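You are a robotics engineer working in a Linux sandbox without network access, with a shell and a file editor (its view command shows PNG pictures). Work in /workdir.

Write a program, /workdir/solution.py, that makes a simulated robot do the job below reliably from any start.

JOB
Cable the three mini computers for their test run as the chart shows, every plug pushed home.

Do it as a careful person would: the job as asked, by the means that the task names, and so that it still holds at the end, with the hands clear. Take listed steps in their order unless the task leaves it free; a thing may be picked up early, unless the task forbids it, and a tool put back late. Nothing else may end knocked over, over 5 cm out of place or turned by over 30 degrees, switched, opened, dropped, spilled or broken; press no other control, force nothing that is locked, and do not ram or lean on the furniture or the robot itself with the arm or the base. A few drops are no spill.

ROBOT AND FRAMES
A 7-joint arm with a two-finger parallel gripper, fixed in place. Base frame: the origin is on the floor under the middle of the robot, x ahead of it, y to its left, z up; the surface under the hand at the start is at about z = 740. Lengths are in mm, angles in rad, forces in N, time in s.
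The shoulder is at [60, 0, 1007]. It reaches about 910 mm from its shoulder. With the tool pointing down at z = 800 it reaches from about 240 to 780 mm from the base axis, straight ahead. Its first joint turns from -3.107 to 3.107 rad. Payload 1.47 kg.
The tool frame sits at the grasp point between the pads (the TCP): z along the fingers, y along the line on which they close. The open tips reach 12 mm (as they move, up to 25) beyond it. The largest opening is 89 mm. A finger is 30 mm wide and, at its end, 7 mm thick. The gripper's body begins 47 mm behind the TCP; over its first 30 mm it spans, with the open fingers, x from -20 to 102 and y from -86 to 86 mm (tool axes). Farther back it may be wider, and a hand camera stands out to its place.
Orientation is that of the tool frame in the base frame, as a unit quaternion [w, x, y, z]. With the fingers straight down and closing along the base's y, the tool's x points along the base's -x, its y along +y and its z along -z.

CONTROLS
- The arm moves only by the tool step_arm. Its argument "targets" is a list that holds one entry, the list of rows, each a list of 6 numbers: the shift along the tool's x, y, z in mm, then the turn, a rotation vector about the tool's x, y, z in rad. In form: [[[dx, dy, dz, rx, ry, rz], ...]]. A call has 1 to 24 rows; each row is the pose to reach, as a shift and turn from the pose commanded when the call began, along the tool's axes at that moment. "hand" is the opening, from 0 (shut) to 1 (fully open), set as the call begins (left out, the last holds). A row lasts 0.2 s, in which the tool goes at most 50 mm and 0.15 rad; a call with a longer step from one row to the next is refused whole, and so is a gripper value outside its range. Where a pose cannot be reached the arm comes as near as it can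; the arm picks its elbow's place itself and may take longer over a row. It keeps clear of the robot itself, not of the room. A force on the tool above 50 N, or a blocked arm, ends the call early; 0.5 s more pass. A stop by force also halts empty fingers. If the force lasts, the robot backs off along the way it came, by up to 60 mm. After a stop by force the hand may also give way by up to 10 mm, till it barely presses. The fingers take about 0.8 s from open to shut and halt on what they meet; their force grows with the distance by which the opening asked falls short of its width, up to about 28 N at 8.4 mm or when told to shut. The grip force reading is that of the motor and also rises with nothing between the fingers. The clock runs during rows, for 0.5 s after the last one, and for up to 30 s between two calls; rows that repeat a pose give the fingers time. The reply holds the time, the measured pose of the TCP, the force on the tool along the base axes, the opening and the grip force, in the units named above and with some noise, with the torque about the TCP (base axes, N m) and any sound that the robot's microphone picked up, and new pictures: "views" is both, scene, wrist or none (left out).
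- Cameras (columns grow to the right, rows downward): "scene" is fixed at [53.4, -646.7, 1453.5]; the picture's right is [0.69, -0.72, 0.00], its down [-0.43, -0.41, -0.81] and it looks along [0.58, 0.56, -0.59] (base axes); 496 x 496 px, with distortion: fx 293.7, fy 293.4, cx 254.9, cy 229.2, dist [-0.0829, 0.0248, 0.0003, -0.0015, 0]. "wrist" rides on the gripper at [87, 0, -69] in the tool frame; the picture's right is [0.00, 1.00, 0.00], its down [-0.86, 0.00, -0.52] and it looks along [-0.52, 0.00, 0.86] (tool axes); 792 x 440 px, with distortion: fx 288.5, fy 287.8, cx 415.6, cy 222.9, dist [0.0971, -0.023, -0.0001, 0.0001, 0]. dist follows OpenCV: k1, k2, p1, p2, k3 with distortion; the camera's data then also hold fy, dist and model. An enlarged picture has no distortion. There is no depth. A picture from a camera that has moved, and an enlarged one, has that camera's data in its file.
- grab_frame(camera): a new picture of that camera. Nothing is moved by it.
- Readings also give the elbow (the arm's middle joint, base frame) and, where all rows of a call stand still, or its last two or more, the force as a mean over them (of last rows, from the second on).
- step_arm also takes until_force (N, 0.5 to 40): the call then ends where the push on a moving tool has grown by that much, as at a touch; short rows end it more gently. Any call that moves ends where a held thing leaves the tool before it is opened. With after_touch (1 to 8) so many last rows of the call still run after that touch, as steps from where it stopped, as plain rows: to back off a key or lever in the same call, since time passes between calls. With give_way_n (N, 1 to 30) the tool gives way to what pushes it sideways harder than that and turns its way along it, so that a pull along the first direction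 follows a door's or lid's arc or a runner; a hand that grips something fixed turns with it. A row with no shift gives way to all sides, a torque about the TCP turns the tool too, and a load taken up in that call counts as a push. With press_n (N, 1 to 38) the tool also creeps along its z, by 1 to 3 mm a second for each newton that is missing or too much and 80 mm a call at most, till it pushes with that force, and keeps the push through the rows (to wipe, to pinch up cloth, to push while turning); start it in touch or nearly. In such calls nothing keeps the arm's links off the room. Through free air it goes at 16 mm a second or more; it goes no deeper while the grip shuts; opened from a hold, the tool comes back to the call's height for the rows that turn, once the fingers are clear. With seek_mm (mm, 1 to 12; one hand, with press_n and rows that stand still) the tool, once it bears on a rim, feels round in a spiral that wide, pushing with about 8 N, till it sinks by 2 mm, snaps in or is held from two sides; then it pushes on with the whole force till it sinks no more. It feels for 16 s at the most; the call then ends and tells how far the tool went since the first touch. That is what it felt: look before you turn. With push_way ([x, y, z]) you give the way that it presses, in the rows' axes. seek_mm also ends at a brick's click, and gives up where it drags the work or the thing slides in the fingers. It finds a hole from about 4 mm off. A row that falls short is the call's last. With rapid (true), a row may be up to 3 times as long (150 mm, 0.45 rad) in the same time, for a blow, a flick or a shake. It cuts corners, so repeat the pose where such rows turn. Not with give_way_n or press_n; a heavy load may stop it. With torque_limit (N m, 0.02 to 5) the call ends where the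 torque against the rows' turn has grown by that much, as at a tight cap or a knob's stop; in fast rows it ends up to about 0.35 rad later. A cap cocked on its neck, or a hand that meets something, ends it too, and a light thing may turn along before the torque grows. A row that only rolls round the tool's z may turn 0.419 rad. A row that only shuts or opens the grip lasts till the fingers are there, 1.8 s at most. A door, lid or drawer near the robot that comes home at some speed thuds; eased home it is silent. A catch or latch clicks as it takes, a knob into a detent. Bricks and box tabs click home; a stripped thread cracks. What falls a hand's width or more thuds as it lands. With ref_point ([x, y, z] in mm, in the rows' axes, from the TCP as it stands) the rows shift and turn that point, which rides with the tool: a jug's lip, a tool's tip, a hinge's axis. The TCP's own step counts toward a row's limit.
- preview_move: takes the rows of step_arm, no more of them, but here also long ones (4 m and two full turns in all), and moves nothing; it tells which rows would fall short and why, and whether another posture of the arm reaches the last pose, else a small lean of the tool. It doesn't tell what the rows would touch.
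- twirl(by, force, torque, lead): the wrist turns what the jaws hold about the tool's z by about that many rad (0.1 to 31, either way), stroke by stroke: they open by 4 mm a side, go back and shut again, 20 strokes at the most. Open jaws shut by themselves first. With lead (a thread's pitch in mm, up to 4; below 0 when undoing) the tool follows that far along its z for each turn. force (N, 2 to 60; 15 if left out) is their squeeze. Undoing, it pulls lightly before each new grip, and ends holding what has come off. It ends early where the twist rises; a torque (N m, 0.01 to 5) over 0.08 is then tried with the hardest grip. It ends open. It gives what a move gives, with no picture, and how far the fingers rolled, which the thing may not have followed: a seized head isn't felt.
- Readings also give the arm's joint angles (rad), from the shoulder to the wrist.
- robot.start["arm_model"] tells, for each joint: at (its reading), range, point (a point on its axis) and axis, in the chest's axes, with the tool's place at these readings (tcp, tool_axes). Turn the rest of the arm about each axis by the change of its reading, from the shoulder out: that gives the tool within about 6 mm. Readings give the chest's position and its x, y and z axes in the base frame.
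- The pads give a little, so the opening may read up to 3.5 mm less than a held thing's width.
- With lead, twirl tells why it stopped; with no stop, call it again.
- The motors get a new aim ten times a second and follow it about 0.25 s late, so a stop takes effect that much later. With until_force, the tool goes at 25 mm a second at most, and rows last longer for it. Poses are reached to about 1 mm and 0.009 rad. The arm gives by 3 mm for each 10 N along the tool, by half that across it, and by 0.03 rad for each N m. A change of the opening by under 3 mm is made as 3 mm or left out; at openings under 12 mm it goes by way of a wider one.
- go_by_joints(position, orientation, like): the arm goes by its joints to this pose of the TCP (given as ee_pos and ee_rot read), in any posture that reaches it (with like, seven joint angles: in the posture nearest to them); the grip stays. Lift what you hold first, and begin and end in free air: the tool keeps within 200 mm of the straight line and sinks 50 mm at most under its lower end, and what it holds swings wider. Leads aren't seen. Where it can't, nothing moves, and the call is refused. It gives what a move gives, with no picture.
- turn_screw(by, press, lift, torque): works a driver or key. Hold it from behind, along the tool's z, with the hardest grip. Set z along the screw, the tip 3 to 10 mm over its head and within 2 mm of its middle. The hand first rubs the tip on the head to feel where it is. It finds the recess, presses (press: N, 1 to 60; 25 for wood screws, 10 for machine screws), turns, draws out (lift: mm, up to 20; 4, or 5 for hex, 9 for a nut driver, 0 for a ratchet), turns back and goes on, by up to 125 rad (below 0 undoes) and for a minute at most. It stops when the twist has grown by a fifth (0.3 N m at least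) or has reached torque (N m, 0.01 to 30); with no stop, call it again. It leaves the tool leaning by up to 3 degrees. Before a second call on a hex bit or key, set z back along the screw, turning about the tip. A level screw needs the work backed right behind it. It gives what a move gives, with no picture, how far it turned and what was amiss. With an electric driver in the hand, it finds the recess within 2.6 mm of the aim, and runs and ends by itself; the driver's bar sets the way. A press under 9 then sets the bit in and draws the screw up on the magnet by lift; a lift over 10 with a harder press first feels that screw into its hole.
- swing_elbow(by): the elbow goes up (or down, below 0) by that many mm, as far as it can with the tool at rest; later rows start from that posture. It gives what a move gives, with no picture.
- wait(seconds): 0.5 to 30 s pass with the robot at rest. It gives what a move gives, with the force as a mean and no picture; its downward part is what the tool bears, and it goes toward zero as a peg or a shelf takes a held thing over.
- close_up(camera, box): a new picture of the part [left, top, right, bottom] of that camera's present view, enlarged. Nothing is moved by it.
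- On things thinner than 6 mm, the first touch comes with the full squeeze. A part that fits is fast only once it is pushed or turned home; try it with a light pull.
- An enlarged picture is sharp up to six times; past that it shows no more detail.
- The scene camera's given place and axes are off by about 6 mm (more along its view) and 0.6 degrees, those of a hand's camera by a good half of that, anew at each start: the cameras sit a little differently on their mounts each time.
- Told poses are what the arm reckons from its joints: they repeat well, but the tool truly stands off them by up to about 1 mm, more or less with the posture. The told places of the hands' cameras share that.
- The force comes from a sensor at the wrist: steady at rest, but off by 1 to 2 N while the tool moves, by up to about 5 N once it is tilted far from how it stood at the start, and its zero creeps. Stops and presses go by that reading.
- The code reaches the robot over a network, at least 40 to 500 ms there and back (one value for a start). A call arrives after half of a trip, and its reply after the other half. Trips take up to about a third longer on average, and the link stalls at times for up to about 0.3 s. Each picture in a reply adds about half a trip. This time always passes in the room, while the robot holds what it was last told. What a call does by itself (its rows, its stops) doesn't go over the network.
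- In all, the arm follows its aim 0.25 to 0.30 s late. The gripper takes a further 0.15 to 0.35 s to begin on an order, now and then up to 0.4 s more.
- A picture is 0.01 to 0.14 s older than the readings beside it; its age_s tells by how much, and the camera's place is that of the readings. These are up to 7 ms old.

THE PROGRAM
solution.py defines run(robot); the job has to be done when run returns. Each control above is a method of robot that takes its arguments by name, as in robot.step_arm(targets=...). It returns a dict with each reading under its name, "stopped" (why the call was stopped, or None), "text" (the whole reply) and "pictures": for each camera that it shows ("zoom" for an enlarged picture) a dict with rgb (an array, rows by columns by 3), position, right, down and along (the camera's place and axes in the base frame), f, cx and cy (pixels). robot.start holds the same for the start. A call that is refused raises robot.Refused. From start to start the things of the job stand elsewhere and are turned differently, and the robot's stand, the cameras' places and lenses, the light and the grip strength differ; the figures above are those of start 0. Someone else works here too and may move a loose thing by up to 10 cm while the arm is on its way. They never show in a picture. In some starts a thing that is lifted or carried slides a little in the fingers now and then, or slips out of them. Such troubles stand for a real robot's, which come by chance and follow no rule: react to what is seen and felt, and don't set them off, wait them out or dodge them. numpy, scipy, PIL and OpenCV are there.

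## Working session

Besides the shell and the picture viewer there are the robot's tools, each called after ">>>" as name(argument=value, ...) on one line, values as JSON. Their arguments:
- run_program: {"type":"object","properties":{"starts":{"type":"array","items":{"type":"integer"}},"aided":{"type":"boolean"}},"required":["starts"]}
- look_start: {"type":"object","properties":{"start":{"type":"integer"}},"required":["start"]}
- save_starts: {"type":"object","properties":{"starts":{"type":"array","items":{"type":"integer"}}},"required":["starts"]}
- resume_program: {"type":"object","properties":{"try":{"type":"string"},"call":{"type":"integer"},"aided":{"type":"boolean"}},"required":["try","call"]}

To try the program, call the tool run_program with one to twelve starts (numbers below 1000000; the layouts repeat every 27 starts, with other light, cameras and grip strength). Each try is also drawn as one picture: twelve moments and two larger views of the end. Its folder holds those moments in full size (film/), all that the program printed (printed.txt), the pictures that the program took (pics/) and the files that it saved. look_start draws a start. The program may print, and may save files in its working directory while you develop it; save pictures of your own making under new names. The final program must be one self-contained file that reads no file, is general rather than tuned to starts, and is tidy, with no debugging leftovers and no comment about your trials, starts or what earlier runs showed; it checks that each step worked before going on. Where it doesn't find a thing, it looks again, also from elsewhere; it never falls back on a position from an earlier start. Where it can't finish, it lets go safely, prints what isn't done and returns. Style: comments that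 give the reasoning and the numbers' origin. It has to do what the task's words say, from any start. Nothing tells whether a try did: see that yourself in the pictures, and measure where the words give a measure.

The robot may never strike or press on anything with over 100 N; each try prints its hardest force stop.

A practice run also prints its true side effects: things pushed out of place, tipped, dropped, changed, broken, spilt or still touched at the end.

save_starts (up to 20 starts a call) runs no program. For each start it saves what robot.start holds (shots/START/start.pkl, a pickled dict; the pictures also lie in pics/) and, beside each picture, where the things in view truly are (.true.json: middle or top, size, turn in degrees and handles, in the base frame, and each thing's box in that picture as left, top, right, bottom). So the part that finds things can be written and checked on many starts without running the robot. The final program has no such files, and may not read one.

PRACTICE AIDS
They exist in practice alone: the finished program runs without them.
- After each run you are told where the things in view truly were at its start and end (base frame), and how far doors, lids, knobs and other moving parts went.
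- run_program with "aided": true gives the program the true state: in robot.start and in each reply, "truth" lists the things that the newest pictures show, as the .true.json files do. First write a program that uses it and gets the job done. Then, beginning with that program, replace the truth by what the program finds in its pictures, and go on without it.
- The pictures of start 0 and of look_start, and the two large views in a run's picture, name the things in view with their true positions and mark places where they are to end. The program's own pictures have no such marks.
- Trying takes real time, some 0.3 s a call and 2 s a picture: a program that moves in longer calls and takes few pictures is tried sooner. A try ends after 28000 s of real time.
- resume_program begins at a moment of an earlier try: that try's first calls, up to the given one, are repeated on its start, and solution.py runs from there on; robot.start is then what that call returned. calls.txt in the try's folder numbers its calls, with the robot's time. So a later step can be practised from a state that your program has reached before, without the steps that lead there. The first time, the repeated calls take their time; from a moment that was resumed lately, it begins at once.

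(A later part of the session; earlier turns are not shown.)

```bash
cd /workdir/runs/008_start0; ls | head -80; sed -n 1,135p trace.txt | cut -c1-230
```

```text
calls.txt
film
film.png
log.pkl
pics
printed.txt
solution.py
top_029.png
top_033.png
top_056.png
top_081.png
top_106.png
top_132.png
top_160.png
top_186.png
top_190.png
top_218.png
top_244.png
top_267.png
top_285.png
top_311.png
top_336.png
top_349.png
top_364.png
top_379.png
top_392.png
top_406.png
top_421.png
top_436.png
top_451.png
top_465.png
top_478.png
top_493.png
top_507.png
top_520.png
top_534.png
top_547.png
top_560.png
top_573.png
top_588.png
top_601.png
top_616.png
top_629.png
top_642.png
top_655.png
top_670.png
top_696.png
top_723.png
top_727.png
top_731.png
top_736.png
top_740.png
top_744.png
top_756.png
top_760.png
top_769.png
top_773.png
top_777.png
top_789.png
top_793.png
top_797.png
top_801.png
top_813.png
top_817.png
top_821.png
top_825.png
top_837.png
top_841.png
top_845.png
top_849.png
top_861.png
trace.txt
      #1 1s step {} [368.0, 132.5, 1084.6] F [0.1, 0.0, -0.2] op 88.8 j7 -2.421 
      #2 2s step {'hand': 1.0} [380.5, 132.4, 1000.4] F [0.3, -0.5, 0.5] op 88.8 j7 -2.438 
      #3 4s go_b {} [380.1, 79.7, 999.6] F [-0.1, -0.1, 0.4] op 88.8 j7 -2.937 
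take_side(-1) -> None [0.0s]
      #4 6s step {'hand': 1.0} [379.4, 0.3, 1000.6] F [-0.1, -0.2, 0.1] op 88.8 j7 -2.882 
      #5 9s step {'hand': 1.0} [598.5, 106.8, 898.0] F [0.3, -0.2, -0.4] op 88.8 j7 -2.658 
      #6 11s step {'hand': 1.0} [633.5, 142.3, 912.5] F [0.2, -0.1, 0.4] op 88.8 j7 -1.974 
      #7 13s step {'hand': 1.0} [661.1, 106.1, 922.3] F [0.0, 0.0, 0.4] op 88.8 j7 -2.971 
      #8 16s step {'hand': 1.0} [624.3, 52.6, 901.9] F [0.0, 0.3, 0.4] op 88.8 j7 -3.063 
      #9 18s step {'hand': 1.0} [624.3, 159.3, 902.0] F [-0.2, -0.2, 0.0] op 88.8 j7 -2.107 
      #10 21s step {'hand': 1.0} [614.1, 271.7, 879.0] F [0.1, -0.3, 0.4] op 88.8 j7 -2.464 
      #11 23s step {'hand': 1.0} [408.4, 211.8, 879.1] F [-0.6, -0.2, 1.0] op 88.8 j7 -2.534 
      #12 25s step {'hand': 1.0} [409.4, 66.0, 880.5] F [-0.4, 0.1, 0.4] op 88.8 j7 -3.061 
      #13 27s step {'hand': 1.0} [615.0, 126.1, 878.7] F [0.0, -0.4, 0.4] op 88.8 j7 -2.712 
      #14 29s step {'hand': 1.0} [613.9, -19.7, 880.3] F [-0.2, -0.2, 0.8] op 88.8 j7 -2.955 
      #15 32s step {'hand': 1.0} [409.2, -84.9, 879.2] F [-0.4, -0.5, 0.6] op 88.8 j7 -3.002 
      #16 33s step {} [409.1, -84.8, 900.9] F [0.4, -0.1, 0.5] op 88.8 j7 -2.939 
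      #17 34s step {'hand': 1.0} [379.6, -84.9, 999.3] F [-0.2, -0.4, 0.6] op 88.8 j7 -2.834 
      #18 42s go_b {} [379.9, -80.0, 999.8] F [0.2, -0.3, 0.6] op 88.8 j7 2.934 
take_side(1) -> None [0.0s]
      #19 44s step {'hand': 1.0} [597.5, -223.4, 897.9] F [0.5, 0.0, 0.3] op 88.8 j7 2.18 
      #20 46s step {'hand': 1.0} [634.0, -260.3, 911.6] F [0.3, -0.2, 0.5] op 88.8 j7 1.696 
      #21 49s step {'hand': 1.0} [660.6, -223.6, 923.2] F [0.4, -0.2, 0.2] op 88.8 j7 2.658 
      #22 51s step {'hand': 1.0} [624.4, -277.0, 901.3] F [0.4, -0.3, 0.5] op 88.8 j7 2.157 
      #23 53s step {'hand': 1.0} [624.7, -170.6, 901.4] F [0.1, -0.7, -0.3] op 88.8 j7 3.049 
      #24 56s step {'hand': 1.0} [652.7, -448.5, 933.2] F [0.1, -0.2, 0.2] op 88.8 j7 2.189 
      #25 59s step {'hand': 1.0} [408.6, -507.9, 879.6] F [-0.4, 0.2, 0.1] op 88.8 j7 2.061 
      #26 61s step {'hand': 1.0} [409.1, -363.6, 879.1] F [-0.4, -0.3, 0.4] op 88.8 j7 2.286 
      #27 63s step {'hand': 1.0} [614.9, -303.6, 878.1] F [0.0, 0.0, 0.5] op 88.8 j7 2.529 
      #28 65s step {'hand': 1.0} [613.8, -158.3, 880.1] F [0.0, -0.6, 0.7] op 88.8 j7 2.717 
      #29 67s step {'hand': 1.0} [409.6, -219.6, 880.1] F [0.2, -0.4, 0.8] op 88.8 j7 2.639 
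calibrate(22 views, <<run_path>.ArmModel object at 0x7f2e367) -> True [0.8s]
take_stock(12 views, (2, 3, 4, 5, 6)) -> (scene, (Lead(<yellow [573.  260.1 747.7] y-9 p6 r4 s0.82 > <yellow [567.7 218.8 746. ] y-8 p0 r-0 s0.90 > n87), Lead(<red [568.7 158.  746.5] y11 p-0 r-3 s0.96 > <red [577.1 116.9 746.5] y
prepare() -> True [8.1s]
choose() -> (NETWORK 1-RED NET, Lead(<red [568.7 158.  746.5] y11 p-0 r-3 s0.96 > <red [577.1 116.9 746.5] y11 p0 r1 s0.95 > n78)) [0.0s]
      #30 76s step {'hand': 1.0} [574.7, 33.3, 879.7] F [-0.4, -0.5, 0.4] op 88.8 j7 3.051 
      #31 78s step {'hand': 1.0} [449.3, 99.4, 878.2] F [-0.2, -0.5, 0.6] op 88.8 j7 3.061 
      #32 81s step {'hand': 1.0} [497.8, 277.8, 877.8] F [0.1, -0.4, 0.3] op 88.8 j7 2.995 
      #33 83s step {'hand': 1.0} [623.9, 211.5, 879.3] F [-0.1, -0.9, 0.1] op 88.8 j7 2.983 
take_stock(4 views, (3), 137.45) -> (scene, (Lead(<red [568.7 158.1 746.5] y11 p0 r-1 s0.96 > <red [577.  117.2 746.5] y12 p-0 r2 s0.95 > n2))) [1.1s]
best_option(NETWORK 1-RED NET, Lead(<red [568.7 158.1 746.5] y11 p0 r-1 s0.96 > <red [577.  117.2 746.5] y12 p-0 r2 s0.95 > n2), scene) -> (0.56, <red [568.7 158.1 746.5] y11 p0 r-1 s0.96 >, NETWORK 1, -1, <grasp c0.0 b6 (5, 5) t0
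      #34 85s step {} [623.6, 211.4, 900.0] F [-0.3, -0.6, 0.1] op 88.8 j7 2.993 
      #35 87s step {'hand': 1.0} [379.7, 151.3, 999.1] F [-0.3, -0.5, 0.3] op 88.8 j7 2.866 
      #36 95s go_b {} [379.9, 80.3, 999.7] F [-0.2, -0.2, 0.4] op 88.8 j7 -2.932 
take_side(-1) -> None [0.0s]
      #37 97s step {'hand': 1.0} [562.7, 156.7, 845.2] F [-0.2, -0.2, 0.5] op 88.8 j7 -2.985 
      #38 99s step {'hand': np.float64(0.28)} [562.4, 156.4, 845.4] F [-0.4, -0.4, 0.5] op 25.2 j7 -2.985 
      #39 102s step {'until_force': 5.0} [561.4, 157.4, 781.0] F [-0.2, 0.0, 0.6] op 25.2 j7 -2.976 
      #40 104s step {'until_force': 5.0} [562.2, 156.2, 781.3] F [-0.2, -0.2, 0.6] op 25.2 j7 -2.972 
      #41 104s step {'until_force': 5.0} [561.5, 157.3, 781.4] F [-0.1, -0.4, 0.4] op 25.2 j7 -2.978 
      #42 106s step {'until_force': 4} [561.8, 157.3, 764.8] F [0.2, -0.5, 0.3] op 25.2 j7 -2.971 
      #43 108s step {'hand': 0.0} [561.8, 157.4, 765.1] F [0.2, -0.3, 0.6] op 14.9 j7 -2.971 
take(<red [568.7 158.1 746.5] y11 p0 r-2 s0.96 >, <grasp c0.0 b6 (5, 5) t0.00  e[0. 0.]>) -> (<red [568.7 158.1 746.5] y11 p0 r-2 s0.96 >, [-6.3 -0.  18.9], -0.00) [0.0s]
      #44 112s step {'until_force': 5.0} [561.3, 156.9, 844.6] F [0.3, 0.0, 0.1] op 14.9 j7 -2.988 
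pick((0.56, <red [568.7 158.1 746.5] y11 p0 r-2 s0.96 >, NETWORK 1, -1, <grasp c0.0 b6 (5, 5) t0.00  e[0. 0.]>, True), scene) -> (<red [568.7 158.1 746.5] y11 p0 r-2 s0.96 >, [-6.3 -0.  18.9], -0.00) [0.3s]
      #45 116s step {'until_force': 5.0} [635.2, 198.6, 844.0] F [0.2, -0.4, 0.4] op 14.9 j7 -2.759 
      #46 119s step {'until_force': 5.0} [642.9, 198.9, 805.4] F [0.1, -0.1, 0.2] op 14.9 j7 -2.756 
      #47 120s step {} [642.6, 199.0, 804.8] F [0.1, 0.0, 0.2] op 14.9 j7 -2.756 
      #48 122s step {'until_force': 6} [647.2, 199.1, 804.7] F [-0.3, -0.7, 0.9] op 14.9 j7 -2.772 stopped in row 6: the force on the tool changed by as much a
      #49 126s step {'seek_mm': 4} [659.5, 198.6, 807.2] F [-1.4, 0.8, 0.1] op 14.9 j7 -2.794 stopped in row 10: it sank and bears again, or is held from  the tool went since the first touch: [12.1, -0.5, 2.0] heard: snap
insert((<red [568.7 158.1 746.5] y11 p0 r-2 s0.96 >, [-6.3 -0.  18.9], -0.00), NETWORK 1) -> True [0.1s]
      #50 127s step {'hand': np.float64(0.26)} [659.6, 198.6, 807.2] F [0.1, 0.0, 0.5] op 22.8 j7 -2.794 
      #51 129s step {'until_force': 5.0} [659.5, 198.6, 844.2] F [0.3, -0.1, 0.3] op 22.8 j7 -2.794 
      #52 131s step {'hand': 1.0} [659.8, 198.6, 874.3] F [0.4, -0.5, 0.1] op 88.8 j7 -2.793 
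choose() -> (NETWORK 1-RED NET, Lead(<red [665.4 198.9 787.2] y0 p0 r0 s0.90 NETWORK 1> <red [577.  117.2 746.5] y12 p-0 r2 s0.95 > n2)) [0.0s]
      #53 132s step {'hand': 1.0} [578.9, 222.1, 878.7] F [-0.4, -0.2, 0.2] op 88.8 j7 -2.749 
      #54 134s step {'hand': 1.0} [453.1, 162.1, 879.5] F [0.0, -0.4, 0.4] op 88.8 j7 -2.817 
      #55 136s step {'hand': 1.0} [509.2, 2.2, 879.2] F [-0.2, -0.1, 0.7] op 88.8 j7 -3.061 
      #56 138s step {'hand': 1.0} [628.8, 58.9, 878.9] F [-0.2, -0.8, 0.3] op 88.8 j7 -2.916 
take_stock(4 views, (3), 117.24) -> (scene, (Lead(<red [665.4 198.9 787.2] y0 p0 r0 s0.90 NETWORK 1> <red [612.5 101.8 746.5] y-36 p-0 r-4 s0.84 > n78))) [1.1s]
best_option(NETWORK 1-RED NET, Lead(<red [665.4 198.9 787.2] y0 p0 r0 s0.90 NETWORK 1> <red [612.5 101.8 746.5] y-36 p-0 r-4 s0.84 > n78), scene) -> (1.95, <red [612.5 101.8 746.5] y-36 p-0 r-4 s0.84 >, RED NET, -1, <grasp c1.6 b6
      #57 142s step {'hand': 1.0} [607.0, 141.6, 845.7] F [-0.5, -0.5, 0.6] op 88.8 j7 -2.138 
      #58 144s step {'hand': np.float64(0.28)} [607.3, 141.2, 845.7] F [-0.3, -0.6, 0.5] op 24.7 j7 -2.14 
      #59 147s step {'until_force': 5.0} [606.3, 142.3, 779.4] F [0.0, -0.1, 0.3] op 24.7 j7 -2.103 
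      #60 149s step {'until_force': 5.0} [605.9, 106.2, 780.4] F [0.3, -0.3, 0.2] op 24.7 j7 -2.171 
      #61 151s step {'until_force': 4} [607.0, 106.3, 765.6] F [0.2, -0.1, 0.4] op 24.7 j7 -2.168 
      #62 153s step {'hand': 0.0} [606.9, 106.3, 765.7] F [0.5, -0.1, 0.4] op 15.1 j7 -2.168 
      #63 154s step {'until_force': 5.0} [606.3, 106.0, 771.7] F [0.0, -0.4, 0.3] op 15.1 j7 -2.171 
      #64 156s step {'until_force': 5.0} [606.5, 142.5, 771.7] F [0.0, -0.1, 0.2] op 15.1 j7 -2.103 
take(<red [612.3 102.2 746.5] y-36 p0 r-5 s0.92 >, <grasp c1.6 b6 (5, 5) t0.00  e[ 0. 36.]>) -> (<red [612.3 102.2 746.5] y-36 p0 r-5 s0.92 >, [-6.1 -0.  19.5], -0.00) [0.0s]
      #65 160s step {'until_force': 5.0} [607.0, 142.5, 850.3] F [-0.1, -0.6, 0.6] op 14.9 j7 -2.142 
pick((1.95, <red [612.3 102.2 746.5] y-36 p0 r-5 s0.92 >, RED NET, -1, <grasp c1.6 b6 (5, 5) t0.00  e[ 0. 36.]>, True), scene) -> (<red [612.3 102.2 746.5] y-36 p0 r-5 s0.92 >, [-6.1 -0.  19.5], -0.00) [0.2s]
      #66 164s step {'until_force': 5.0} [635.0, 72.1, 844.1] F [-0.1, -0.2, 0.1] op 14.9 j7 -2.841 
      #67 166s step {'until_force': 5.0} [642.5, 72.3, 806.3] F [-0.1, -0.1, 0.1] op 14.9 j7 -2.827 
      #68 167s step {} [642.5, 72.3, 806.4] F [-0.1, -0.2, 0.1] op 14.9 j7 -2.827 
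      #69 169s step {'until_force': 6} [647.9, 71.9, 807.1] F [1.0, -0.7, 1.3] op 14.9 j7 -2.829 stopped in row 4: the force on the tool changed by as much a
      #70 173s step {'seek_mm': 4} [657.7, 72.0, 808.6] F [0.0, -0.3, 1.0] op 14.9 j7 -2.848 stopped in row 10: it sank and bears again, or is held from  the tool went since the first touch: [6.8, 0.0, 1.5]
      #71 175s step {'until_force': 24} [658.0, 72.1, 808.6] F [-18.4, -2.0, 7.7] op 14.9 j7 -2.85 
      #72 177s step {'until_force': 38} [661.2, 72.2, 807.0] F [-29.8, -3.2, 9.5] op 15.1 j7 -2.855  heard: snap
push_home([1. 0. 0.], 2.28) -> True [0.0s]
insert((<red [612.3 102.2 746.5] y-36 p0 r-5 s0.92 >, [-6.1 -0.  19.5], -0.00), RED NET) -> True [0.1s]
      #73 180s step {'hand': np.float64(0.26)} [661.2, 72.2, 807.0] F [-0.1, -0.5, 0.1] op 22.8 j7 -2.854 
      #74 182s step {'until_force': 5.0} [665.5, 71.1, 830.3] F [-5.7, -1.7, 5.5] op 23.3 j7 -2.857 stopped in row 1: the force on the tool changed by as much a
      #75 183s step {'hand': np.float64(0.39)} [665.4, 71.0, 829.7] F [0.0, -0.6, 0.2] op 34.8 j7 -2.859 
      #76 185s step {'until_force': 10.0} [662.2, 72.4, 842.9] F [-0.1, -0.7, 0.3] op 35.3 j7 -2.861 
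      #77 186s step {'hand': 1.0} [662.0, 72.3, 874.6] F [-0.1, -0.6, 0.2] op 88.8 j7 -2.873 
choose() -> (NETWORK 2-GREEN NET, Lead(<green [603.2  23.2 746.5] y-6 p0 r-2 s0.95 > <green [598.7 -18.8 746.5] y-7 p-0 r-5 s0.92 > n79)) [0.0s]
      #78 188s step {'hand': 1.0} [652.8, 62.3, 878.8] F [0.0, -0.5, 0.6] op 88.8 j7 -2.908 
      #79 190s step {'hand': 1.0} [602.8, -109.1, 880.1] F [-0.3, -0.1, 0.8] op 88.8 j7 -3.063 
      #80 192s step {'hand': 1.0} [477.2, -43.1, 878.8] F [0.0, -0.8, -0.1] op 88.8 j7 -3.063 
      #81 194s step {'hand': 1.0} [532.7, 118.1, 878.8] F [0.2, -0.4, 0.3] op 88.8 j7 -2.656 
take_stock(4 views, (4), 2.19) -> (scene, (Lead(<green [602.9  23.  746.5] y-6 p0 r-2 s0.87 > <green [598.6 -18.6 746.5] y-7 p0 r-3 s0.95 > n79))) [1.1s]
best_option(NETWORK 2-GREEN NET, Lead(<green [602.9  23.  746.5] y-6 p0 r-2 s0.87 > <green [598.6 -18.6 746.5] y-7 p0 r-3 s0.95 > n79), scene) -> (1.79, <green [602.9  23.  746.5] y-6 p0 r-2 s0.87 >, NETWORK 2, -1, <grasp c1.0 b6 
      #82 197s step {'hand': 1.0} [596.8, 23.4, 845.1] F [0.3, -0.6, 0.3] op 88.8 j7 -2.683 
      #83 199s step {'hand': np.float64(0.28)} [596.7, 23.9, 845.2] F [0.3, -0.4, 0.2] op 24.7 j7 -2.683 
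      #84 203s step {'until_force': 5.0} [595.3, 24.7, 780.7] F [0.0, -0.2, 0.4] op 24.7 j7 -2.613 
      #85 204s step {'until_force': 5.0} [596.8, 24.6, 782.3] F [0.1, -0.9, 0.0] op 24.7 j7 -2.609 
      #86 205s step {'until_force': 5.0} [595.0, 24.6, 780.8] F [0.2, -0.5, 0.3] op 24.7 j7 -2.621 
      #87 206s step {'until_force': 5.0} [596.1, 23.9, 781.3] F [-0.1, -0.4, 0.4] op 24.7 j7 -2.615 
      #88 208s step {'until_force': 4} [595.3, 24.3, 765.3] F [-0.3, -0.3, 0.5] op 24.7 j7 -2.597 
      #89 209s step {'hand': 0.0} [595.6, 24.2, 765.5] F [-0.3, -0.1, 0.7] op 14.9 j7 -2.588 
take(<green [602.8  23.2 746.5] y-6 p0 r-2 s0.87 >, <grasp c1.0 b6 (5, 5) t0.00  e[0. 0.]>) -> (<green [602.8  23.2 746.5] y-6 p0 r-2 s0.87 >, [-6.6  0.  19.3], 0.00) [0.0s]
      #90 213s step {'until_force': 5.0} [595.5, 24.1, 844.0] F [0.0, -0.6, 0.1] op 14.9 j7 -2.677 
pick((1.79, <green [602.8  23.2 746.5] y-6 p0 r-2 s0.87 >, NETWORK 2, -1, <grasp c1.0 b6 (5, 5) t0.00  e[0. 0.]>, True), scene) -> (<green [602.8  23.2 746.5] y-6 p0 r-2 s0.87 >, [-6.6  0.  19.3], 0.00) [0.2s]
      #91 220s step {'until_force': 5.0} [633.5, 163.4, 844.2] F [-0.1, -0.6, 0.0] op 14.9 j7 -2.524 
      #92 222s step {'until_force': 5.0} [642.3, 163.6, 805.8] F [-0.1, -0.8, 0.4] op 14.9 j7 -2.515 
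      #93 223s step {} [642.3, 163.9, 805.8] F [0.0, -0.6, 0.4] op 14.9 j7 -2.515 
      #94 225s step {'until_force': 6} [647.8, 162.7, 806.8] F [1.4, -1.2, 0.2] op 14.9 j7 -2.52 stopped in row 4: the force on the tool changed by as much a
      #95 228s step {'seek_mm': 4} [654.6, 163.1, 808.1] F [0.1, -1.0, 0.9] op 14.9 j7 -2.548 stopped in row 10: it sank and bears again, or is held from  the tool went since the first touch: [5.2, 0.0, 1.2]
      #96 230s step {'until_force': 24} [655.0, 163.3, 808.4] F [-21.3, -5.6, 8.0] op 15.1 j7 -2.555 
      #97 233s step {'until_force': 38} [660.6, 163.4, 806.7] F [-33.5, -8.4, 10.9] op 15.1 j7 -2.569  heard: snap
push_home([1. 0. 0.], 4.72) -> True [0.0s]
insert((<green [602.8  23.2 746.5] y-6 p0 r-2 s0.87 >, [-6.6  0.  19.3], 0.00), NETWORK 2) -> True [0.1s]
      #98 235s step {'hand': np.float64(0.26)} [660.6, 163.4, 806.8] F [0.1, -0.2, 0.4] op 22.8 j7 -2.569 
      #99 237s step {'until_force': 5.0} [664.8, 162.4, 823.8] F [-3.3, -1.8, 4.1] op 23.3 j7 -2.566 stopped in row 1: the force on the tool changed by as much a
      #100 239s step {'hand': np.float64(0.39)} [664.8, 162.6, 824.0] F [0.1, -0.3, 0.5] op 34.8 j7 -2.564 
      #101 240s step {'until_force': 10.0} [663.9, 163.0, 843.1] F [0.2, -0.3, 0.3] op 35.3 j7 -2.573 
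      #102 242s step {'hand': 1.0} [663.8, 163.1, 874.3] F [0.2, -0.5, 0.1] op 88.8 j7 -2.592 
choose() -> (NETWORK 2-GREEN NET, Lead(<green [665.5 162.9 787.2] y0 p0 r0 s0.90 NETWORK 2> <green [598.6 -18.6 746.5] y-7 p0 r-3 s0.95 > n79)) [0.0s]
      #103 244s step {'hand': 1.0} [600.9, 85.8, 879.4] F [-0.1, -0.8, 0.5] op 88.8 j7 -2.73 
      #104 246s step {'hand': 1.0} [475.0, 27.4, 878.7] F [-0.4, -0.5, 0.6] op 88.8 j7 -2.96 
      #105 248s step {'hand': 1.0} [529.2, -145.1, 879.5] F [-0.4, -0.7, 0.2] op 88.8 j7 -3.028 
      #106 250s step {'hand': 1.0} [650.6, -80.1, 878.3] F [0.0, -0.6, 0.5] op 88.8 j7 -2.981 
take_stock(4 views, (4), -18.55) -> (scene, (Lead(<green [665.5 162.9 787.2] y0 p0 r0 s0.90 NETWORK 2> <green [603.8 -14.5 746.5] y-45 p0 r-0 s0.94 > n2))) [1.2s]
best_option(NETWORK 2-GREEN NET, Lead(<green [665.5 162.9 787.2] y0 p0 r0 s0.90 NETWORK 2> <green [603.8 -14.5 746.5] y-45 p0 r-0 s0.94 > n2), scene) -> (0.42, <green [603.8 -14.5 746.5] y-45 p0 r-0 s0.94 >, GREEN NET, -1, <grasp 
```

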